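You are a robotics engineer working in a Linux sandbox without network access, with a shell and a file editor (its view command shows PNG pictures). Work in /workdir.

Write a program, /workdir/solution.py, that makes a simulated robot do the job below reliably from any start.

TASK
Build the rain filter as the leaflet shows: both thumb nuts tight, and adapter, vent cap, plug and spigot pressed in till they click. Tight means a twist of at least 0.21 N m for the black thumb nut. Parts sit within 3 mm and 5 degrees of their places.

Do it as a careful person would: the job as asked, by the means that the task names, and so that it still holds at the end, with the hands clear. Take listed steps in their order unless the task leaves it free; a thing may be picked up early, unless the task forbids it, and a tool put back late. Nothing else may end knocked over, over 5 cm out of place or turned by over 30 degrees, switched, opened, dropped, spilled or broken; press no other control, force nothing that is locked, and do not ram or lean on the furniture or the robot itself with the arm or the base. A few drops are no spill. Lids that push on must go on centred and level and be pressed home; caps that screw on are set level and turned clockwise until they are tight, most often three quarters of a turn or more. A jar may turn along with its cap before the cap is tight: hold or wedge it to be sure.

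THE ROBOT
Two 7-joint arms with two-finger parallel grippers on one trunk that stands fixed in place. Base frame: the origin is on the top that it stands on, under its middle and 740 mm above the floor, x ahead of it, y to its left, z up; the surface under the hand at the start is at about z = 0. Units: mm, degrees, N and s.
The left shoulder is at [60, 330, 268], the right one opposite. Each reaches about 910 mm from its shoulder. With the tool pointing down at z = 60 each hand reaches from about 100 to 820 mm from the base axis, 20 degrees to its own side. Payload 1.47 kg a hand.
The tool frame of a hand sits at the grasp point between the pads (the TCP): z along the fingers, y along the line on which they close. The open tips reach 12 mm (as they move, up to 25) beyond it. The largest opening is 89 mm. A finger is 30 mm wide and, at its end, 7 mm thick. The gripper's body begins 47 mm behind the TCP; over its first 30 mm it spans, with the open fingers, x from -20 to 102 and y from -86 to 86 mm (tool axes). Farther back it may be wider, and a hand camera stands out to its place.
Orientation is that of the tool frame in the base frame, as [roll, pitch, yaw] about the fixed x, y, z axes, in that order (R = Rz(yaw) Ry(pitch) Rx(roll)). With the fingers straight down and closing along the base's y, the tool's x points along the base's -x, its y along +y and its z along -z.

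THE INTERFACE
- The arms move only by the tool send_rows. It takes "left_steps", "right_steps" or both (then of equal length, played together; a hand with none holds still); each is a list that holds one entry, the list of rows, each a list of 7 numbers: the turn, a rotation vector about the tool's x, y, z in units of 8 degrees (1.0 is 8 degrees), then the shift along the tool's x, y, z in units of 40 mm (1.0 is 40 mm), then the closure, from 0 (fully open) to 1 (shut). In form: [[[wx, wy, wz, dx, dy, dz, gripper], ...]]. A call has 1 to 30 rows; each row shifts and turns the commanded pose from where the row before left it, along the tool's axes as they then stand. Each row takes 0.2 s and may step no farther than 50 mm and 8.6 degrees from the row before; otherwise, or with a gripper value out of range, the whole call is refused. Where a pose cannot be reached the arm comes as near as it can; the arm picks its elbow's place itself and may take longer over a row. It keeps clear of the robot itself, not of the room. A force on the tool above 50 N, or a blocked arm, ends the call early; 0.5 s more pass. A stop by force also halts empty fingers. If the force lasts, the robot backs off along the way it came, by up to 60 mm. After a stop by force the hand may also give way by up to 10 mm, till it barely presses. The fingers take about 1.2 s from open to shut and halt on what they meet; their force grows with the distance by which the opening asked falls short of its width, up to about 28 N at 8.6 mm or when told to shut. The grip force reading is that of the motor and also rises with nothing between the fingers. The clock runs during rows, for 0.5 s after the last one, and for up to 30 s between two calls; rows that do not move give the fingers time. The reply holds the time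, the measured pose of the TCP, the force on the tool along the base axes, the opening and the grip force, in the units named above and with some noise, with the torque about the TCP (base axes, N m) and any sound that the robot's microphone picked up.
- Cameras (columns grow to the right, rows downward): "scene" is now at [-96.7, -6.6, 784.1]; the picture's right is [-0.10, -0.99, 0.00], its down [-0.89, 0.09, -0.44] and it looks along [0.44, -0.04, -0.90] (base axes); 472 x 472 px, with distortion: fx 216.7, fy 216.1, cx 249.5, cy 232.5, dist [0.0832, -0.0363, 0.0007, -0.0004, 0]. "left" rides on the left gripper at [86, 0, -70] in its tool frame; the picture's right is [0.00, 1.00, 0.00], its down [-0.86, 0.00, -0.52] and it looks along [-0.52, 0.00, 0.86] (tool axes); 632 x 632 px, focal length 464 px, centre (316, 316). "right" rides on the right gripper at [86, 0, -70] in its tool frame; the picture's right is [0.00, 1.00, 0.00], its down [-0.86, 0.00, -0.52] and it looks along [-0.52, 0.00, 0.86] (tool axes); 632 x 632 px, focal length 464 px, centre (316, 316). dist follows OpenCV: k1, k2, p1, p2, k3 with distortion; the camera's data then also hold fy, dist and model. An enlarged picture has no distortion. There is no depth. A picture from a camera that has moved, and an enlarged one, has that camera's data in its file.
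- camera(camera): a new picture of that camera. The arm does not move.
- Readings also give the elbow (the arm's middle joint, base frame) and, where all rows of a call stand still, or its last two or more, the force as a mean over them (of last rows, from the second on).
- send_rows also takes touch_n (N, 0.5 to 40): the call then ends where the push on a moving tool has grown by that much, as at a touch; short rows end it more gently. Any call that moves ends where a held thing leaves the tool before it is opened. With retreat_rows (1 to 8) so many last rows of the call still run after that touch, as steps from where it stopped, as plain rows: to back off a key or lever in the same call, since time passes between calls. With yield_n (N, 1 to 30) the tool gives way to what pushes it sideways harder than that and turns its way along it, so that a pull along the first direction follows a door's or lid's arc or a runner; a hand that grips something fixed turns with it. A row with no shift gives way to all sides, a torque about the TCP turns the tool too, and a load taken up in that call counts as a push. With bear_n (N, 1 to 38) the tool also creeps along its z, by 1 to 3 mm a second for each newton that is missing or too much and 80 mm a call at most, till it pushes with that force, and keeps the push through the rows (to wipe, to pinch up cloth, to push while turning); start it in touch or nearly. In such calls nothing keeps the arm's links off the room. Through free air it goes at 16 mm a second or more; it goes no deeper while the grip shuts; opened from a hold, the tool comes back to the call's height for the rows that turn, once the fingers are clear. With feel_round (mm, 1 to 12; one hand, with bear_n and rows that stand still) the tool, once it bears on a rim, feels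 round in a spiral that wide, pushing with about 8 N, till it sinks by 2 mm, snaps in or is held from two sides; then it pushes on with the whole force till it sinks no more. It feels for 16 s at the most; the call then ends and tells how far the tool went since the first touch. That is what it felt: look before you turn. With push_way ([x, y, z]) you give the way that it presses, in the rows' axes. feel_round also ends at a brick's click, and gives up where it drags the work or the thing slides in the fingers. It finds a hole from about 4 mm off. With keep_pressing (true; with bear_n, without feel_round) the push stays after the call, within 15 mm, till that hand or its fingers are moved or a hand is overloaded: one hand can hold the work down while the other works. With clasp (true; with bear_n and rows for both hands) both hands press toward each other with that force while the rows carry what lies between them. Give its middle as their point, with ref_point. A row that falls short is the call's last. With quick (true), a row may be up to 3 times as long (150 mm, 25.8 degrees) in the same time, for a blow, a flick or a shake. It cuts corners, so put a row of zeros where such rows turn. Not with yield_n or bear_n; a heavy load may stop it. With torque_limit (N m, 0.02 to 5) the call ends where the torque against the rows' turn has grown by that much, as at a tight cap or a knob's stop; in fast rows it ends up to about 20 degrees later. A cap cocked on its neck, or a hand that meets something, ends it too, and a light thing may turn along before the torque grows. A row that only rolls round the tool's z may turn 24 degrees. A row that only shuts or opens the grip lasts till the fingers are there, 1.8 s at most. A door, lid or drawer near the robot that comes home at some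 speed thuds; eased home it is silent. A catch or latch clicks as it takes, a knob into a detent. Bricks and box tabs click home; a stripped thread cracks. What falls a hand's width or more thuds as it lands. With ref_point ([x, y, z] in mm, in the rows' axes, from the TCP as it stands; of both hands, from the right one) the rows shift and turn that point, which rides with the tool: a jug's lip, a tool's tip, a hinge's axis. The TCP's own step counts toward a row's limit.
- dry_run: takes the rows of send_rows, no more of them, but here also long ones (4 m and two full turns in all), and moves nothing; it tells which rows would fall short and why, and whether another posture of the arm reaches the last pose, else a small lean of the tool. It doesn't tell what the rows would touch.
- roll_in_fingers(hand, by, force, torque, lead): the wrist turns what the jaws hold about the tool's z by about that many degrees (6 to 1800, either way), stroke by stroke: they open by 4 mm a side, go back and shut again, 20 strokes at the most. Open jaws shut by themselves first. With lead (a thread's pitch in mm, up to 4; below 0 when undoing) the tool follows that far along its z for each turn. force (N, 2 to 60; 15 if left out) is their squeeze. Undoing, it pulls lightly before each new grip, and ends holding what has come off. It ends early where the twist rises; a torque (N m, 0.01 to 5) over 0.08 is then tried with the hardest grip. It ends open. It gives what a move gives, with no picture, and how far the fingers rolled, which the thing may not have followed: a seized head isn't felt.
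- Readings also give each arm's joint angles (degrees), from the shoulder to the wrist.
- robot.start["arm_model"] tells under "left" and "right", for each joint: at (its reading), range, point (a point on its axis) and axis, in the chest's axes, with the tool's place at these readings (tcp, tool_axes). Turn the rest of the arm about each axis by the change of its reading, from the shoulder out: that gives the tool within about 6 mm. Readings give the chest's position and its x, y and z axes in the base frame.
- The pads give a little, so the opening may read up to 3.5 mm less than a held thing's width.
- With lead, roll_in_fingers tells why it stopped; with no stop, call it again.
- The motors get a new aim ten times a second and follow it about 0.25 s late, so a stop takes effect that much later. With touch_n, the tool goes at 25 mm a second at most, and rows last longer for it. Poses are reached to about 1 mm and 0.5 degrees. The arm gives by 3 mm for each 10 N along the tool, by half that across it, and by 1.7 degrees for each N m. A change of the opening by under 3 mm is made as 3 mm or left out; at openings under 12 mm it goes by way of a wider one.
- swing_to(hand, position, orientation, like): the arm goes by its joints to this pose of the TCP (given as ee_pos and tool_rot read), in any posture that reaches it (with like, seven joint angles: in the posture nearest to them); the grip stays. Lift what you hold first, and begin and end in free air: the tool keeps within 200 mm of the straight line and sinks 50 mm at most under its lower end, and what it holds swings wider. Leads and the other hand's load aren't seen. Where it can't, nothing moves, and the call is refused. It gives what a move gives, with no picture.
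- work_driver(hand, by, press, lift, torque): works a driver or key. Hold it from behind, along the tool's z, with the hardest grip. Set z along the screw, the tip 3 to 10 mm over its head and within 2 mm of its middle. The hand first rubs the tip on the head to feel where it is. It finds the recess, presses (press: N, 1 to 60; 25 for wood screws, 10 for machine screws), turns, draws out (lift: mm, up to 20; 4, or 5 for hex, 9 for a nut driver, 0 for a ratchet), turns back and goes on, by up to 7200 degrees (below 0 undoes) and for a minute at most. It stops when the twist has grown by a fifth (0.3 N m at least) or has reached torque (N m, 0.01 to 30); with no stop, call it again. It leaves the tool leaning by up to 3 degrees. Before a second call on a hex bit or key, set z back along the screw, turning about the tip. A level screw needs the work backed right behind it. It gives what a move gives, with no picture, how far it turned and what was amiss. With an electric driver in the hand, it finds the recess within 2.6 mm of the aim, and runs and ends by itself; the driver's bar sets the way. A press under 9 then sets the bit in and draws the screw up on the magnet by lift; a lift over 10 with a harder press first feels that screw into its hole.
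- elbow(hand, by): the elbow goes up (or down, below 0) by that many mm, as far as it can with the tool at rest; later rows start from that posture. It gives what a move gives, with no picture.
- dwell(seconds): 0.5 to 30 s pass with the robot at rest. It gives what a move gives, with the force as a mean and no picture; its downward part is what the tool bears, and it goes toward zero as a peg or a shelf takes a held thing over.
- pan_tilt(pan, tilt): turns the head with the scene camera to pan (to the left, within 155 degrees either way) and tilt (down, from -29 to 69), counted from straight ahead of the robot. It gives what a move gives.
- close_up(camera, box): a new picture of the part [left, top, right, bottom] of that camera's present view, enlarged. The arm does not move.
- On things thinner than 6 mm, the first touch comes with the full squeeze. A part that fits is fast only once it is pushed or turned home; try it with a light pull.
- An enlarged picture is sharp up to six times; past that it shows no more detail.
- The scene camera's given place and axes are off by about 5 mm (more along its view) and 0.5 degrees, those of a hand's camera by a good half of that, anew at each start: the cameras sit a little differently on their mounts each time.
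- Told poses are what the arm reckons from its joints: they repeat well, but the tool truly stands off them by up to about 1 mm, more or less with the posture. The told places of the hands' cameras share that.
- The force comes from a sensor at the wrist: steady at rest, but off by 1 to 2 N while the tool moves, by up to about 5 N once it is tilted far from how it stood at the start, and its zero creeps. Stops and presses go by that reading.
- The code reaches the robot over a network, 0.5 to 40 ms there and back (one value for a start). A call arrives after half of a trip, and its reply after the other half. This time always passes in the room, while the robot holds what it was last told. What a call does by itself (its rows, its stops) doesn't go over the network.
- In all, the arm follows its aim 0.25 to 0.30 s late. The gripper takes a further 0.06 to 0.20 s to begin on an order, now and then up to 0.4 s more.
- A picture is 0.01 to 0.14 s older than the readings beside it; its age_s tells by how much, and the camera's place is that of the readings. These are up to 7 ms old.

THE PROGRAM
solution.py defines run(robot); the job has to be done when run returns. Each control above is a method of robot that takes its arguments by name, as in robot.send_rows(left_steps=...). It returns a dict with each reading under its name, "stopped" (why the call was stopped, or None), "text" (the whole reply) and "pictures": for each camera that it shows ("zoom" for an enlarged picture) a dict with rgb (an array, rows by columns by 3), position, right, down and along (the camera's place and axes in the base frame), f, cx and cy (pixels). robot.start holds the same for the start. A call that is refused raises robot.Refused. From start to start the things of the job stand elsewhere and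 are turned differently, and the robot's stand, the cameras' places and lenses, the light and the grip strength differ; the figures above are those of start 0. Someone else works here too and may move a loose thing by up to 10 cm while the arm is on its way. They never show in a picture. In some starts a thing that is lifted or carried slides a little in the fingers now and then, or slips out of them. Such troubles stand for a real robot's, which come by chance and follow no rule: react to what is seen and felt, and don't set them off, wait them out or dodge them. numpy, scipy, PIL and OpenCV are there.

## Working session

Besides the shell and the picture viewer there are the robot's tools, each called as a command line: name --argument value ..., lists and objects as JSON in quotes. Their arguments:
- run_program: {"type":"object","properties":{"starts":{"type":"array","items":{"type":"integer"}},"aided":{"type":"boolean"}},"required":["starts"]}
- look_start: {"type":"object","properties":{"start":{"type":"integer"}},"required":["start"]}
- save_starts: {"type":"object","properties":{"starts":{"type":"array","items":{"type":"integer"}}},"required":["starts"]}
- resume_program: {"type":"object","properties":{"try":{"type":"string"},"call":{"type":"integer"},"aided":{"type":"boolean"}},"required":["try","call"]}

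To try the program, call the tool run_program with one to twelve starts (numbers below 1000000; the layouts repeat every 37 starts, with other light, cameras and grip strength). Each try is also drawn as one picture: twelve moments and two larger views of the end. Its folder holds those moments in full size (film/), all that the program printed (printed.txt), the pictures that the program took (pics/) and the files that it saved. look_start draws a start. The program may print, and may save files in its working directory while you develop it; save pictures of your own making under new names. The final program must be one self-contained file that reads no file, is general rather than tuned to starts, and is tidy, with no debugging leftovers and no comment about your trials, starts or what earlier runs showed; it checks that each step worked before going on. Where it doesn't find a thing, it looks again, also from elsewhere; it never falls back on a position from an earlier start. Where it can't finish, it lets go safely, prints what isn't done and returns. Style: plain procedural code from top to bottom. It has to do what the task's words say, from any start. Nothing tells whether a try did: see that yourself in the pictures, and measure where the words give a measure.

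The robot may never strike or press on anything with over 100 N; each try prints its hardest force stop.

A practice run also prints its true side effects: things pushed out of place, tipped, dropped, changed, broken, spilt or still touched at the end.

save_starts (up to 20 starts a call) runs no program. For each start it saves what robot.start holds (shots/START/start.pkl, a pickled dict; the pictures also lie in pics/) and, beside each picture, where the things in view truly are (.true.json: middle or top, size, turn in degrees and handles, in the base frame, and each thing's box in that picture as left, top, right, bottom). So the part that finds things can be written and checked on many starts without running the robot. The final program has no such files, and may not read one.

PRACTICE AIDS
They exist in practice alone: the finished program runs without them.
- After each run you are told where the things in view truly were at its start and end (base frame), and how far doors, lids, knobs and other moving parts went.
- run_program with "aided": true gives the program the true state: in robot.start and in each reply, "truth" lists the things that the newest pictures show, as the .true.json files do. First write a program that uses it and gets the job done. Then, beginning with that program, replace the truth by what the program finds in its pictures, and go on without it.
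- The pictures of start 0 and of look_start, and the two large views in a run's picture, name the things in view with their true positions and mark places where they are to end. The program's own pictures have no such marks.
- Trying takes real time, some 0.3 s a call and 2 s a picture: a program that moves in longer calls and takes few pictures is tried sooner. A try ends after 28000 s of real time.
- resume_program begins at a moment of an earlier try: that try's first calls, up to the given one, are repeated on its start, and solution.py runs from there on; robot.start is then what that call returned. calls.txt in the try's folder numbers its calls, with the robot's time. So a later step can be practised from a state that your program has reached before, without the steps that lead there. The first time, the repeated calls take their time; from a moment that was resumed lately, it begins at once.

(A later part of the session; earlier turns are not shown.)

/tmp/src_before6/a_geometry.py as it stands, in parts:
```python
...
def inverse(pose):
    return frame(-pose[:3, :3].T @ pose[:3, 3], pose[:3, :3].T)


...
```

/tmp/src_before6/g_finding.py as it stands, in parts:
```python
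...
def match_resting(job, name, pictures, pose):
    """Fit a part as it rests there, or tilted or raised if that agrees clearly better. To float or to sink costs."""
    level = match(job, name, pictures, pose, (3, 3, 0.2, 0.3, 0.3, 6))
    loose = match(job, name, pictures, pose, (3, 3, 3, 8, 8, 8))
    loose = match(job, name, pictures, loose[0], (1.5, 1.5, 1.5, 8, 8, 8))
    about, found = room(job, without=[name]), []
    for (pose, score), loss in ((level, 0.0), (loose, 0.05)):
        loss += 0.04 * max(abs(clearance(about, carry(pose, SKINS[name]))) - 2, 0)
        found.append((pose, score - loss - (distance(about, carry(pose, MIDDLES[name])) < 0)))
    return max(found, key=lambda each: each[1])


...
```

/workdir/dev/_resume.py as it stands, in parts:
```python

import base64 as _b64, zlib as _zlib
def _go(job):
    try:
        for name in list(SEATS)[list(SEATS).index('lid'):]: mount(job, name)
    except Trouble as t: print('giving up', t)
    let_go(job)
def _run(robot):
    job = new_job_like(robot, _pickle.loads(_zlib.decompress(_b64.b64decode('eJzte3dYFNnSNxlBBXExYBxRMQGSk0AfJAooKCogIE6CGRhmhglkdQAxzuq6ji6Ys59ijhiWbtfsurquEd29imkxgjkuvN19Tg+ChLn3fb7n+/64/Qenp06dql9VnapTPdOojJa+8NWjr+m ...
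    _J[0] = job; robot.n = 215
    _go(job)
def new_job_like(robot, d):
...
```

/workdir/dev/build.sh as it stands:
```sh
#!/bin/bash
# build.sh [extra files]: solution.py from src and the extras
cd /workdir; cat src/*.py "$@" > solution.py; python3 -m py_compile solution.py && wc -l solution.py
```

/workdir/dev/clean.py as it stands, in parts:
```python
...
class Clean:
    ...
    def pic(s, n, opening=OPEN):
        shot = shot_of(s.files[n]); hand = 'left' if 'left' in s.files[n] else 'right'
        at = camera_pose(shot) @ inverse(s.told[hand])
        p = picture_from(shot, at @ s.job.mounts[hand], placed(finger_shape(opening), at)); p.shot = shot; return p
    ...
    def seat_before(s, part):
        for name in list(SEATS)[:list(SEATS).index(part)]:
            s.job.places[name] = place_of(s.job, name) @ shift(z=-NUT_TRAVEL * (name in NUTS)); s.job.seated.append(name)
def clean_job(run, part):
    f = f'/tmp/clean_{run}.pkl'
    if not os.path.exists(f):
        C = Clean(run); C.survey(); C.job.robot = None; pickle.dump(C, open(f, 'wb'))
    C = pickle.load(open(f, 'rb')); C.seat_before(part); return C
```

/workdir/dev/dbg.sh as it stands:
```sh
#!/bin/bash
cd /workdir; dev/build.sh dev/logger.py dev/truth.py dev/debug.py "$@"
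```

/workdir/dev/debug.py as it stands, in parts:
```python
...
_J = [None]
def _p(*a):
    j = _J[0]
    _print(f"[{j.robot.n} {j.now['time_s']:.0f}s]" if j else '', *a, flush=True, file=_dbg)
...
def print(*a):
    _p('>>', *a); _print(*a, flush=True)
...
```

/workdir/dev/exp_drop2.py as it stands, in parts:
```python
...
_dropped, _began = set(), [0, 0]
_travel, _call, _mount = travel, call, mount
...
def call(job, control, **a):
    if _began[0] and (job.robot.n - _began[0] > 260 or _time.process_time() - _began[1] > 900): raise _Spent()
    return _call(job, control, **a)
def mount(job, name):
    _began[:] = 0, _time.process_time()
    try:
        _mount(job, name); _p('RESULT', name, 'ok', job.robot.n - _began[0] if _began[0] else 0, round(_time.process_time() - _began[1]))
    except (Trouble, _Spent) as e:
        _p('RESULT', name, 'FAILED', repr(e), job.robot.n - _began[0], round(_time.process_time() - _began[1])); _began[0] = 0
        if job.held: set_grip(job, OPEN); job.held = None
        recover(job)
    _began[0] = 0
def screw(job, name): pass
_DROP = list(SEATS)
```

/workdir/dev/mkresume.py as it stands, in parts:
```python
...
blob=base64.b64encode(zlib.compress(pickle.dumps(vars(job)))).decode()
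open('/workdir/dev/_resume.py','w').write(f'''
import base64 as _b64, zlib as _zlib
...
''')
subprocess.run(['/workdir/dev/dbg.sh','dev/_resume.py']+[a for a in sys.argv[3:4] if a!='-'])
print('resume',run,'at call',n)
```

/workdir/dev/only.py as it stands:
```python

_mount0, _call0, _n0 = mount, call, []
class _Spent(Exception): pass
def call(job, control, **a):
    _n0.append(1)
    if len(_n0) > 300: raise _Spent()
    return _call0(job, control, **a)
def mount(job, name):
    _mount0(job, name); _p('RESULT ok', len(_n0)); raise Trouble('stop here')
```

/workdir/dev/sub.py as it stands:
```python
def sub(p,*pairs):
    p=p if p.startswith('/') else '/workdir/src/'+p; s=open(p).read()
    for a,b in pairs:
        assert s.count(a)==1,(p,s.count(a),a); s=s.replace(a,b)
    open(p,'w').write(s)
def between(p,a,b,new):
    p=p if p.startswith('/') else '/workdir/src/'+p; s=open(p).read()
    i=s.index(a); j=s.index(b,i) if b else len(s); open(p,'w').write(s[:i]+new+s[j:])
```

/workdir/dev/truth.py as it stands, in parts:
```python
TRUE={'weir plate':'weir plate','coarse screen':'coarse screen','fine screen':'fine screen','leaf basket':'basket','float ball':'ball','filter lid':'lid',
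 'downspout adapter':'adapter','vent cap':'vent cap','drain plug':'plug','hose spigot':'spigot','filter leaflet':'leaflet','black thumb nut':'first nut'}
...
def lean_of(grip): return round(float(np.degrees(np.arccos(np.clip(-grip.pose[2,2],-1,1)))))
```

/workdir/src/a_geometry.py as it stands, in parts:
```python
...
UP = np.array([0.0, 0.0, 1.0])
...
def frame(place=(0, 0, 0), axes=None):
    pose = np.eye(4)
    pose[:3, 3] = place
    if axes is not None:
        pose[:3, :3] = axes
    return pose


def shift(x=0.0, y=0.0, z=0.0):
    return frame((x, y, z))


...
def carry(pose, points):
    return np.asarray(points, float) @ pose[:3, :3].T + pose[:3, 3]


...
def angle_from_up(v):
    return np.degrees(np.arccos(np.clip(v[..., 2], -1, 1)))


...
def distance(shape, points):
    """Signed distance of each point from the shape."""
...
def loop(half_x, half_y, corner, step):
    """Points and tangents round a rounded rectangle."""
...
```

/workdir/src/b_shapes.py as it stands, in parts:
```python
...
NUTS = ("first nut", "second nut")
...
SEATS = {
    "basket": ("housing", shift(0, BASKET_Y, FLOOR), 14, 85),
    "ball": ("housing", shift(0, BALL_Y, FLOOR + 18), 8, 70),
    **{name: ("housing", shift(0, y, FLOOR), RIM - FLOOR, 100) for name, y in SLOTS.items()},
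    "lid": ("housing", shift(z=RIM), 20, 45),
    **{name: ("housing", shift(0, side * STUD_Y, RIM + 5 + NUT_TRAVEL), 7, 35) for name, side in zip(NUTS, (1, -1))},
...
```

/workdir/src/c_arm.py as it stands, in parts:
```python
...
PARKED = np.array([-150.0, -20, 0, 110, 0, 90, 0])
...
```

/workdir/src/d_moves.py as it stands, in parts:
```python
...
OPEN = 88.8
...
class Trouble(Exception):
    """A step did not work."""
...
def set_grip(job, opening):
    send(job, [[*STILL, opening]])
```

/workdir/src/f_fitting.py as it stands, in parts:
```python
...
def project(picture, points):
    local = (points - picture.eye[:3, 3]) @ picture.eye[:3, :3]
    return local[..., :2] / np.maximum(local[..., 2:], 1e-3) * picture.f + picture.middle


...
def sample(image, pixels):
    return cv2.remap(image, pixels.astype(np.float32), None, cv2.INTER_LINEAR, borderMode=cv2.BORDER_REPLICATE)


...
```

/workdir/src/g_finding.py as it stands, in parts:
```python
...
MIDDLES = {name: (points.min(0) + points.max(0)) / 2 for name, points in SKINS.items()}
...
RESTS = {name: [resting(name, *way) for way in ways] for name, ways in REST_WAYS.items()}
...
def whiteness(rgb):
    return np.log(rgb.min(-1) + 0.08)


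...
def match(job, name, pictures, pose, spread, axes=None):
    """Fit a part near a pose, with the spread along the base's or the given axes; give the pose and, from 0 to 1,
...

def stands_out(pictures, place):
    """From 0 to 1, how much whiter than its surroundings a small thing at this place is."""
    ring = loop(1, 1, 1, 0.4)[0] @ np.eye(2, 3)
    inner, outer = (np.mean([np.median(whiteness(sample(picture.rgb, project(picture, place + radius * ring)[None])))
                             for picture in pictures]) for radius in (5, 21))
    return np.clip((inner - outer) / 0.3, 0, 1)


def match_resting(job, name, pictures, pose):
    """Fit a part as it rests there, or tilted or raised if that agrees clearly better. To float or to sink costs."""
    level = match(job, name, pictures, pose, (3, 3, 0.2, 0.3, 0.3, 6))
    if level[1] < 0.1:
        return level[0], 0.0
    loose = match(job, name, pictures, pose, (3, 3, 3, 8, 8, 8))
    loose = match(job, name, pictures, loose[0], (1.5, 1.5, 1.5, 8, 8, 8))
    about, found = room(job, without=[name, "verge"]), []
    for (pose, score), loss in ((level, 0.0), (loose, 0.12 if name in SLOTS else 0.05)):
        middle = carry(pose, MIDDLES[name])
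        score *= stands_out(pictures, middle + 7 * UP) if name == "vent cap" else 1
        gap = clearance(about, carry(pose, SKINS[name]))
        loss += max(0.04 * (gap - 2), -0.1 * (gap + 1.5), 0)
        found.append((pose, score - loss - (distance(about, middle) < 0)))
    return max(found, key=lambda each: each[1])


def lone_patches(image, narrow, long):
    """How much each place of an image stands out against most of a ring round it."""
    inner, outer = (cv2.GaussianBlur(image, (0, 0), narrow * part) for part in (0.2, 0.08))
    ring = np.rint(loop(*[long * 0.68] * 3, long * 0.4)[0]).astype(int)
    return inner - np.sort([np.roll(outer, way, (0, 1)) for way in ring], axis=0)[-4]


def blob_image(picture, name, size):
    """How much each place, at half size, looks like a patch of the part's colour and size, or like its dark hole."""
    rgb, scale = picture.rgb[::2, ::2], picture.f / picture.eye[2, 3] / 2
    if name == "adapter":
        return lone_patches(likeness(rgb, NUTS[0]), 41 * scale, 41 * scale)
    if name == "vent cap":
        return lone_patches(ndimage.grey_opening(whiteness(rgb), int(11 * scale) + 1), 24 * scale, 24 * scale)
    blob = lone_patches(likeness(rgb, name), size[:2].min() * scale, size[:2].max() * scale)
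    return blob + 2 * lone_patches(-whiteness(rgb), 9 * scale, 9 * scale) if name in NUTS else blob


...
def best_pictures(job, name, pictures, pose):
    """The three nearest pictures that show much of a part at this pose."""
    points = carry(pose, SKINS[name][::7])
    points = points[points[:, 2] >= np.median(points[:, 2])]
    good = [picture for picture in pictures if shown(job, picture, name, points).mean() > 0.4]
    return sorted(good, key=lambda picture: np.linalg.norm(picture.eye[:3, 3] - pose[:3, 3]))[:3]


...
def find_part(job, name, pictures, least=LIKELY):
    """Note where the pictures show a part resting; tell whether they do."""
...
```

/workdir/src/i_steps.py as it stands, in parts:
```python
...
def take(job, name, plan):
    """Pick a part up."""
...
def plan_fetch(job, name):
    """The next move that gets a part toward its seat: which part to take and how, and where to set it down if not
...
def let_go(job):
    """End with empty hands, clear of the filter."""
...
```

```bash
cd /workdir && cat > /tmp/e1.py <<'EOF'
exec(open('/workdir/dev/sub.py').read())
between('g_finding.py', 'def stands_out(', 'def match_resting(', '''def stands_out(pictures, pose):
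    """From 0 to 1, how much whiter than its surroundings the vent cap is at this pose, on top or round its mouth."""
    ring, top = loop(1, 1, 1, 0.4)[0] @ np.eye(2, 3), carry(pose, MIDDLES["vent cap"]) + 7 * UP
    around, *own = (np.mean([np.median(whiteness(sample(picture.rgb, project(picture, points)[None])))
                             for picture in pictures])
                    for points in (top + 21 * ring, top + 5 * ring, carry(pose, 10.8 * ring)))
    return np.clip((max(own) - around) / 0.3, 0, 1)


''')
sub('g_finding.py', ('''        middle = carry(pose, MIDDLES[name])
        score *= stands_out(pictures, middle + 7 * UP) if name == "vent cap" else 1
''', '''        score *= stands_out(pictures, pose) if name == "vent cap" else 1
'''), ('score - loss - (distance(about, middle) < 0)))', 'score - loss - (distance(about, carry(pose, MIDDLES[name])) < 0)))'),
('''        return lone_patches(ndimage.grey_opening(whiteness(rgb), int(11 * scale) + 1), 24 * scale, 24 * scale)
''', '''        mouth_filled = ndimage.grey_closing(whiteness(rgb), int(17 * scale) + 1)
        return np.maximum(*(lone_patches(ndimage.grey_opening(white, int(11 * scale) + 1), 24 * scale, 24 * scale)
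                            for white in (whiteness(rgb), mouth_filled)))
'''))
EOF
python3 /tmp/e1.py; awk 'length>120' src/*.py; cat > /tmp/t.py <<'EOF'
exec(open('/workdir/dev/clean.py').read())
C=clean_job('043_start146','vent cap'); job=C.job; name='vent cap'
job.last_seen[name]=np.array([320.,-300,150])
true=carry(job.places['stand'],(-58.2,-11.6,0))
_r=rate; L=[]
def rate(*a):
    r=_r(*a); L.append(r); return r
for ns in((652,655,658,661,664,667,670,673,676),(581,584,587,591,595,598,601,604,608),(567,570,574,577)):
    pics=[C.pic(n) for n in ns]
    pose=frame(true)@RESTS[name][3][0]; sh=best_pictures(job,name,pics,pose)
    print(len(sh),'match',match(job,name,sh,pose,(3,3,.2,.3,.3,6))[1],'stands',stands_out(sh,pose), 'rate',rate(job,name,pics,pose,0).score)
    L.clear(); t=time.time(); job.places.pop(name,None); ok=find_part(job,name,pics,0.38); L.sort(key=lambda r:-r.worth)
    print(ok,f'{time.time()-t:.0f}s',*[f"{r.score:.2f}{carry(r.pose,[0,0,MID[name]]).round().astype(int).tolist()}t{angle_from_up(r.pose[:3,2]):.0f}" for r in L[:5]],flush=True)
job.places[name]=pose
job.now=dict(job.now); job.now['left_joint angles']=job.now['right_joint angles']=PARKED
t=time.time(); r=plan_fetch(job,name)
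print(time.time()-t, r and (r[0], r[1].take.hand, lean_of(r[1].grip), r[1].take.opening, r[1].cost, r[1].take.pose, r[2] and r[2].pose))
EOF
OMP_NUM_THREADS=1 python3 /tmp/t.py
```

```text
3 match 0.5734689115092199 stands 1.0 rate 0.5734689115092199
True 54s 0.57[334, -172, 10]t180 0.30[333, -170, 12]t90 0.30[336, -171, 12]t90 0.29[335, -170, 12]t90 0.29[333, -170, 12]t90
3 match 0.6454065561114779 stands 1.0 rate 0.6454065561114779
True 58s 0.64[334, -172, 10]t180 0.47[334, -171, 13]t8 0.40[263, 2, 13]t4 0.44[263, 2, 14]t6 0.43[334, -174, 13]t167
3 match 0.6042340958102028 stands 1.0 rate 0.6042340958102028
True 30s 0.60[334, -172, 10]t180 0.39[334, -170, 14]t30 0.35[332, -168, 15]t145 0.32[333, -170, 17]t25 0.31[336, -174, 12]t90
77.11829733848572 ('vent cap', 'right', 145, np.float64(46.0), np.float64(18.000626511896996), array([[   0.8,    0. ,   -0.6,  343.8],
       [   0. ,   -1. ,   -0. , -171.5],
       [  -0.6,    0. ,   -0.8,   35. ],
       [   0. ,    0. ,    0. ,    1. ]]), array([[  1. ,   0. ,   0. , 482.3],
       [  0. ,  -1. ,  -0. ,  39.9],
       [  0. ,   0. ,  -1. ,  19. ],
       [  0. ,   0. ,   0. ,   1. ]]))
```

```bash
cd /workdir && cat > dev/mkresume_clean.py <<'EOF'
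# mkresume_clean.py RUN PIC PART Y0 [extra.py]: go on with PART in a clean try, from the call that took picture PIC
exec(open('/workdir/dev/clean.py').read())
import base64, subprocess, zlib
run,pic,part,y0=sys.argv[1],int(sys.argv[2]),sys.argv[3],float(sys.argv[4])
C=clean_job(run,'basket'); job=C.job
fix=shift(260,y0)@inverse(job.places['housing'])
job.places={k:fix@v for k,v in job.places.items()}; C.seat_before(part)
cams=[int(l.split()[0]) for l in open(f'/workdir/runs/{run}/calls.txt') if l.split()[-1]=='camera']
n=cams[sorted(C.files).index(pic)]-1
p=C.pic(pic); job.last_seen[part]=p.eye[:3,3]+p.eye[:3,2]*330
job.working='left' if 'left' in C.files[pic] else 'right'; job.mounts=dict(C.told); job.now=None
blob=base64.b64encode(zlib.compress(pickle.dumps(vars(job)))).decode()
open('/workdir/dev/_resume.py','w').write(f'''
import base64 as _b64, zlib as _zlib
def _run(robot):
    job = SimpleNamespace(**_pickle.loads(_zlib.decompress(_b64.b64decode({blob!r})))); job.robot = robot; job.now = robot.start
    _J[0] = job; robot.n = {n}
    try:
        for name in list(SEATS)[list(SEATS).index({part!r}):]: mount(job, name)
    except Trouble as t: print('giving up', t)
    let_go(job)
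''')
subprocess.run(['/workdir/dev/dbg.sh','dev/_resume.py']+sys.argv[5:])
print('resume',run,'at call',n)
EOF
OMP_NUM_THREADS=1 python3 dev/mkresume_clean.py 043_start146 567 "vent cap" -160 dev/only.py
```

```text
2101 solution.py
resume 043_start146 at call 516
```

resume_program --try "043_start146" --call 516 --aided true

```text
start 146: the program ran to its end; ended at 1315 s after 244 calls; force stops 0; side effects: none; picture: runs/045_start146/film.png
truly, at the start (base frame, mm): weir plate middle [365.0, 100.0, 44.0], turned -90.0 degrees; coarse screen middle [365.0, 58.0, 44.0], turned -90.0 degrees; fine screen middle [365.0, 142.0, 44.0], turned -90.0 degrees; leaf basket middle [221.0, 111.0, 36.0], turned 50.0 degrees; float ball middle [299.0, -317.0, 18.0], turned -56.0 degrees; filter lid middle [390.0, -160.0, 64.0], turned -90.0 degrees; black thumb nut middle [442.0, -275.0, 8.0], turned -115.0 degrees; black thumb nut middle [417.0, -329.0, 8.0], turned -102.0 degrees; downspout adapter middle [497.0, 60.0, 22.0], turned 73.0 degrees; vent cap middle [435.0, -448.0, 10.0], turned 142.0 degrees; drain plug middle [305.0, -417.0, 21.0], turned -85.0 degrees; filter leaflet middle [602.0, -216.0, 133.0], turned -86.0 degrees; cracked roller middle [245.0, -650.0, 20.0], turned -90.0 degrees
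truly, at the end (base frame, mm): leaf basket middle [261.0, -87.0, 56.0], turned 36.0 degrees; filter lid middle [261.0, -161.0, 109.0], turned -90.0 degrees; black thumb nut middle [260.0, -298.0, 108.0], turned -79.0 degrees; black thumb nut middle [260.0, -22.0, 108.0], turned -101.0 degrees; downspout adapter middle [260.0, -89.0, 124.0], turned 90.0 degrees; vent cap middle [261.0, -243.0, 110.0], turned -118.0 degrees; drain plug middle [305.0, -417.0, 21.0], turned -85.0 degrees; hose spigot middle [233.0, -464.0, 25.0], turned -90.0 degrees
vent cap: it lies otherwise than it seemed to
vent cap: it does not go in
vent cap: it does not go in
vent cap: it does not go in
vent cap: it does not go in
vent cap: it lies otherwise than it seemed to
giving up stop here
```

```bash
cd /workdir; cat runs/044_start146/debug.txt | cut -c1-170
```

```text
cat: runs/044_start146/debug.txt: No such file or directory
```

```bash
cd /workdir && cat runs/045_start146/debug.txt | cut -c1-170
```

```text
[516 824s] == MOUNT vent cap
[516 824s]   search vent cap
[523 830s]   calibrated right True [ 87.9  -1.7 -71.8]
[535 844s]   find vent cap n=4 0.55 43.5s at [ 333.1 -174.1   11.3] err [ 1.1 -1.1  1.3] tilt 179/180
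[535 844s]   plan vent cap right lean 145 span 24 open 46 cost 17.8 staged True 81.8s
[539 878s]   find vent cap n=1 0.87 0.2s at [ 331.4 -173.     9.6] err [-0.6 -0.  -0.4] tilt 180/180
[542 881s]   find vent cap n=2 0.87 0.4s at [ 331.5 -173.     9.7] err [-0.5 -0.  -0.3] tilt 180/180
[547 888s]   feel short -0.2 F [ 0.   1.2 -0.3] 
[550 891s]   took w=23.5 at [ 330.8 -173.7   79.7] err [-2.2  0.3 -0.3] tilt 179/180
[553 894s]   hold 0.59/0.61 at [480.2  40.   64.5] err [ 0.2 -2.   0.5] tilt 180/179
[555 896s]   hold 0.63/0.67 at [480.   39.7  41. ] err [ 1.  -2.3  0. ] tilt 180/179
[558 901s]   feel short 4.0 F [-0.2 -1.   0.8] 
[560 904s]   plan vent cap left lean 115 span 24 open 46 cost 20.6 staged True 18.4s
[573 946s]   find vent cap n=1 0.89 0.1s at [481.4  44.5   9.4] err [ 1.4  2.5 -0.6] tilt 180/180
[575 948s]   find vent cap n=2 0.87 0.3s at [481.3  44.6   9.4] err [ 1.3  2.6 -0.6] tilt 180/180
[580 954s]   feel short -0.6 F [-0.3  0.6  0.8] 
[583 957s]   took w=23.5 at [482.   44.8  79.4] err [ 2.   2.8 -0.6] tilt 180/180
[589 964s]   hold 0.46/0.53 at [260.5  60.6  66.8] err [ 0.5 -0.4  2.8] tilt 90/89
[593 967s]   hold 0.48/0.51 at [260.3  60.3  43.9] err [0.3 0.3 2.9] tilt 90/90
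[599 976s]   feel short 7.0 F [0.3 0.6 0.5] 
[601 978s]   plan vent cap left lean 65 span 24 open 46 cost 16.6 staged False 10.8s
[605 994s]   find vent cap n=1 0.74 0.1s at [258.3  59.8  14.7] err [-0.7 -0.2  2.7] tilt 90/90
[608 996s]   find vent cap n=2 0.54 15.0s at [255.4  59.8  14.9] err [-3.6 -0.2  2.9] tilt 90/90
[608 996s]   !! take: it lies otherwise than it seemed to
[608 996s] >> vent cap: it lies otherwise than it seemed to
[609 1012s]   plan vent cap left lean 50 span 24 open 46 cost 14.4 staged False 11.0s
[614 1029s]   find vent cap n=1 0.74 0.1s at [255.7  59.8  14.9] err [-3.3 -0.2  2.9] tilt 90/90
[616 1031s]   find vent cap n=2 0.74 0.3s at [255.7  59.8  14.9] err [-3.3 -0.2  2.9] tilt 90/90
[621 1037s]   feel short -0.5 F [0.6 0.9 0.6] 
[624 1040s]   took w=23.5 at [257.   59.7  85. ] err [-2.  -0.3  3. ] tilt 89/90
[628 1046s]   hold 0.63/0.69 at [ 259.7 -242.1  146.8] err [-2.3  1.9  1.8] tilt 0/180
[628 1046s]   housing 0.28 [ 259.8 -159.7   -0. ] -0.02
[631 1049s]   hold 0.65/0.71 at [ 258.3 -240.5  129. ] err [-2.7  1.5  2. ] tilt 0/179
[631 1049s]   housing 0.36 [ 259.5 -159.5   -0. ] -0.04
[637 1056s]   feel short 15.5 F [0.7 0.8 1.8] 
[640 1075s]   !! put: it does not go in
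[640 1075s] >> vent cap: it does not go in
[646 1084s]   hold 0.61/0.67 at [ 259.5 -241.2  146.8] err [1.5 2.8 1.8] tilt 0/179
[646 1084s]   housing 0.14 [ 259.5 -159.5   -0. ] -0.04
[649 1087s]   hold 0.63/0.68 at [ 259.8 -241.3  128.5] err [1.8 2.7 1.5] tilt 0/179
[649 1087s]   housing 0.31 [ 260.3 -159.3    0. ] -0.07
[652 1091s]   feel short 15.9 F [0.1 0.6 1.4] 
[654 1109s]   !! put: it does not go in
[654 1109s] >> vent cap: it does not go in
[658 1112s]   hold 0.60/0.65 at [ 260.6 -241.2  146.7] err [0.6 2.8 1.7] tilt 0/179
[658 1112s]   housing 0.31 [ 260.7 -159.1    0. ] -0.09
[660 1114s]   hold 0.62/0.67 at [ 261.3 -240.7  128.6] err [1.3 2.3 1.6] tilt 0/179
[660 1114s]   housing 0.34 [ 261.  -158.9    0. ] -0.11
[666 1120s]   feel short 15.7 F [0.1 0.4 1.4] 
[668 1139s]   !! put: it does not go in
[668 1139s] >> vent cap: it does not go in
[672 1142s]   hold 0.65/0.70 at [ 261.  -240.8  146.8] err [2.  2.2 1.8] tilt 0/179
[672 1142s]   housing 0.33 [ 261.6 -159.     0. ] -0.14
[674 1144s]   hold 0.66/0.71 at [ 262.7 -241.1  128.4] err [2.7 1.9 2.4] tilt 0/180
[674 1144s]   housing 0.36 [ 262.1 -159.     0. ] -0.17
[680 1150s]   feel short 15.6 F [0.1 0.3 1.2] 
[682 1169s]   !! put: it does not go in
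[682 1169s] >> vent cap: it does not go in
[688 1175s]   hold 0.56/0.59 at [262.2  60.5  64.6] err [ 2.2 -0.5  1.6] tilt 0/180
[691 1178s]   hold 0.66/0.69 at [262.6  60.7  41.5] err [ 2.6 -0.3  2.5] tilt 0/180
[693 1182s]   feel short 6.3 F [ 0.2 -0.2  0.7] 
[695 1185s]   plan vent cap left lean 0 span 24 open 46 cost 2.1 staged False 0.2s
[699 1191s]   find vent cap n=1 0.53 7.5s at [259.   63.5  11.4] err [-1.   1.5  1.4] tilt 180/180
[699 1191s]   !! take: it lies otherwise than it seemed to
[699 1191s] >> vent cap: it lies otherwise than it seemed to
[699 1191s]   plan vent cap right lean 115 span 24 open 46 cost 20.0 staged True 18.7s
[712 1240s]   find vent cap n=1 0.89 0.1s at [259.   62.9   9.4] err [-1.   0.9 -0.6] tilt 180/180
[714 1241s]   find vent cap n=2 0.87 0.3s at [259.1  62.7   9.4] err [-0.9  0.7 -0.6] tilt 180/180
[715 1244s]   feel short -0.4 F [ 0.4 -2.5  0.3] 
[718 1247s]   took w=23.5 at [259.7  62.   78.9] err [-0.3  1.  -0.1] tilt 180/180
[721 1253s]   hold 0.51/0.56 at [262.5  60.7  66.6] err [-0.5  0.7  0.6] tilt 90/90
[723 1255s]   hold 0.52/0.57 at [262.8  61.2  44.3] err [-0.2  1.2  1.3] tilt 90/90
[725 1260s]   feel short 4.8 F [-0.7 -0.1  0.7] 
[727 1262s]   plan vent cap right lean 65 span 24 open 46 cost 17.0 staged False 9.8s
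[731 1276s]   find vent cap n=1 0.98 0.1s at [263.8  58.6  11.9] err [ 0.8  0.6 -0.1] tilt 90/90
[734 1279s]   find vent cap n=2 0.90 0.3s at [263.8  58.9  11.9] err [ 0.8  0.9 -0.1] tilt 90/90
[735 1281s]   feel short 0.0 F [-0.3  0.8 -0.5] 
[738 1284s]   took w=23.5 at [264.2  58.5  81.8] err [ 1.2  0.5 -0.2] tilt 90/90
[742 1290s]   hold 0.48/0.48 at [ 262.  -240.8  147. ] err [ 0.   0.2 -0. ] tilt 0/0
[742 1290s]   housing 0.49 [ 261.9 -159.1    0. ] -0.15
[744 1291s]   hold 0.48/0.48 at [ 261.1 -241.5  128.8] err [ 0.1 -0.5 -0.2] tilt 0/0
[744 1291s]   housing 0.35 [ 261.8 -159.     0. ] -0.16
[750 1298s]   feel short 10.3 F [ 0.1 -2.  -0.4] 
[753 1304s]   PUSH clicked True F [-0.8  0.6 18.1] 
[756 1308s] RESULT ok 240
[756 1308s] >> giving up stop here
[760 1315s] END
```

```bash
cd /workdir && cp -r src dev/keep/src_ctx13_b && python3 - <<'EOF'
s=open('/workdir/dev/exp_drop2.py').read()
s=s.replace("> 260 or","> 230 or").replace("> 900)","> 520)").replace("_DROP = list(SEATS)","""_DROP = []
_survey = survey
def survey(job):
    _DROP.extend(list(SEATS)[int(job.now['left_ee_pos'][0] * 10) % 2::2]); _survey(job)""")
s=s.replace("""        _p('RESULT', name, 'FAILED', repr(e)""","""        _p('TRUE', [(t['centre'], t['tilt']) for t in _seen.get(name if name not in NUTS else 'first nut', [])])
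        _p('RESULT', name, 'FAILED', repr(e)""")
s=s.replace("""    return _call(job, control, **a)
""","""    r = _call(job, control, **a)
    for key in {TRUE.get(t['name']) for t in r.get('truth', [])}: _seen[key] = [t for t in r['truth'] if TRUE.get(t['name']) == key]
    return r
_seen = {}
""")
s=s.replace("""    _began[:] = 0, _time.process_time()
""","""    _began[:] = 0, _time.process_time()
    if name == 'first nut' and 'lid' not in job.seated: raise Trouble('no lid')
""").replace("        if job.held: set_grip(job, OPEN); job.held = None\n","        if job.held: set_grip(job, OPEN); job.held = None\n")
s=s.replace("def screw(job, name): pass","def screw(job, name): job.places[name] = job.places[name] @ shift(z=-1)")
s=s.replace("def screw(job, name): job.places[name] = job.places[name] @ shift(z=-1)","def screw(job, name): pass")
open('/workdir/dev/exp_drop3.py','w').write(s)
EOF
cat dev/exp_drop3.py; cat dev/logger.py; dev/dbg.sh dev/exp_drop3.py
```

```text
# practice only: let each part fall once on its way, and see whether the program gets it to its seat
class _Spent(Exception): pass
_dropped, _began = set(), [0, 0]
_travel, _call, _mount = travel, call, mount
def travel(job, goal):
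    if job.held and job.held.name not in _dropped and job.held.name in _DROP:
        name = job.held.name; _dropped.add(name)
        rng = np.random.default_rng(int(abs(job.now['time_s']) * 1000))
        stops = route(job, goal); job.way_back = None
        u = max(rng.uniform(-0.15, 1), 0) * (len(stops) - 1); k = int(u)
        for s in list(stops[1:k + 1]) + ([stops[k] + (u - k) * (stops[k + 1] - stops[k])] if u > 0.02 else []): swing(job, s)
        _p('DROP', name, 'from', (tool(job, job.working) @ job.held.pose)[:3, 3])
        set_grip(job, job.held.span + 10); send(job, [STILL] * 3); set_grip(job, job.held.span - 9)
        _began[0] = job.robot.n
        raise Trouble('forced drop')
    _travel(job, goal)
def call(job, control, **a):
    if _began[0] and (job.robot.n - _began[0] > 230 or _time.process_time() - _began[1] > 520): raise _Spent()
    r = _call(job, control, **a)
    for key in {TRUE.get(t['name']) for t in r.get('truth', [])}: _seen[key] = [t for t in r['truth'] if TRUE.get(t['name']) == key]
    return r
_seen = {}
def mount(job, name):
    _began[:] = 0, _time.process_time()
    if name == 'first nut' and 'lid' not in job.seated: raise Trouble('no lid')
    try:
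        _mount(job, name); _p('RESULT', name, 'ok', job.robot.n - _began[0] if _began[0] else 0, round(_time.process_time() - _began[1]))
    except (Trouble, _Spent) as e:
        _p('TRUE', [(t['centre'], t['tilt']) for t in _seen.get(name if name not in NUTS else 'first nut', [])])
        _p('RESULT', name, 'FAILED', repr(e), job.robot.n - _began[0], round(_time.process_time() - _began[1])); _began[0] = 0
        if job.held: set_grip(job, OPEN); job.held = None
        recover(job)
    _began[0] = 0
def screw(job, name): pass
_DROP = []
_survey = survey
def survey(job):
    _DROP.extend(list(SEATS)[int(job.now['left_ee_pos'][0] * 10) % 2::2]); _survey(job)

import pickle as _pickle
class Logged:
    def __init__(s,robot):
        s._r=robot; s.start=robot.start; s.Refused=robot.Refused; s.n=0; s.f=open('log.pkl','wb'); s.truth=robot.start.get('truth',[])
        s.put('start',{},robot.start)
    def put(s,name,a,r):
        _pickle.dump((s.n,name,a,{k:v for k,v in r.items() if k!='pictures'}),s.f); s.f.flush()
    def __getattr__(s,name):
        def f(**a):
            s.n+=1
            try: r=getattr(s._r,name)(**a)
            except s._r.Refused as e: s.put(name,a,{'refused':str(e)}); raise
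            s.put(name,a,r); s.truth=r.get('truth',s.truth); return r
        return f
2122 solution.py
```

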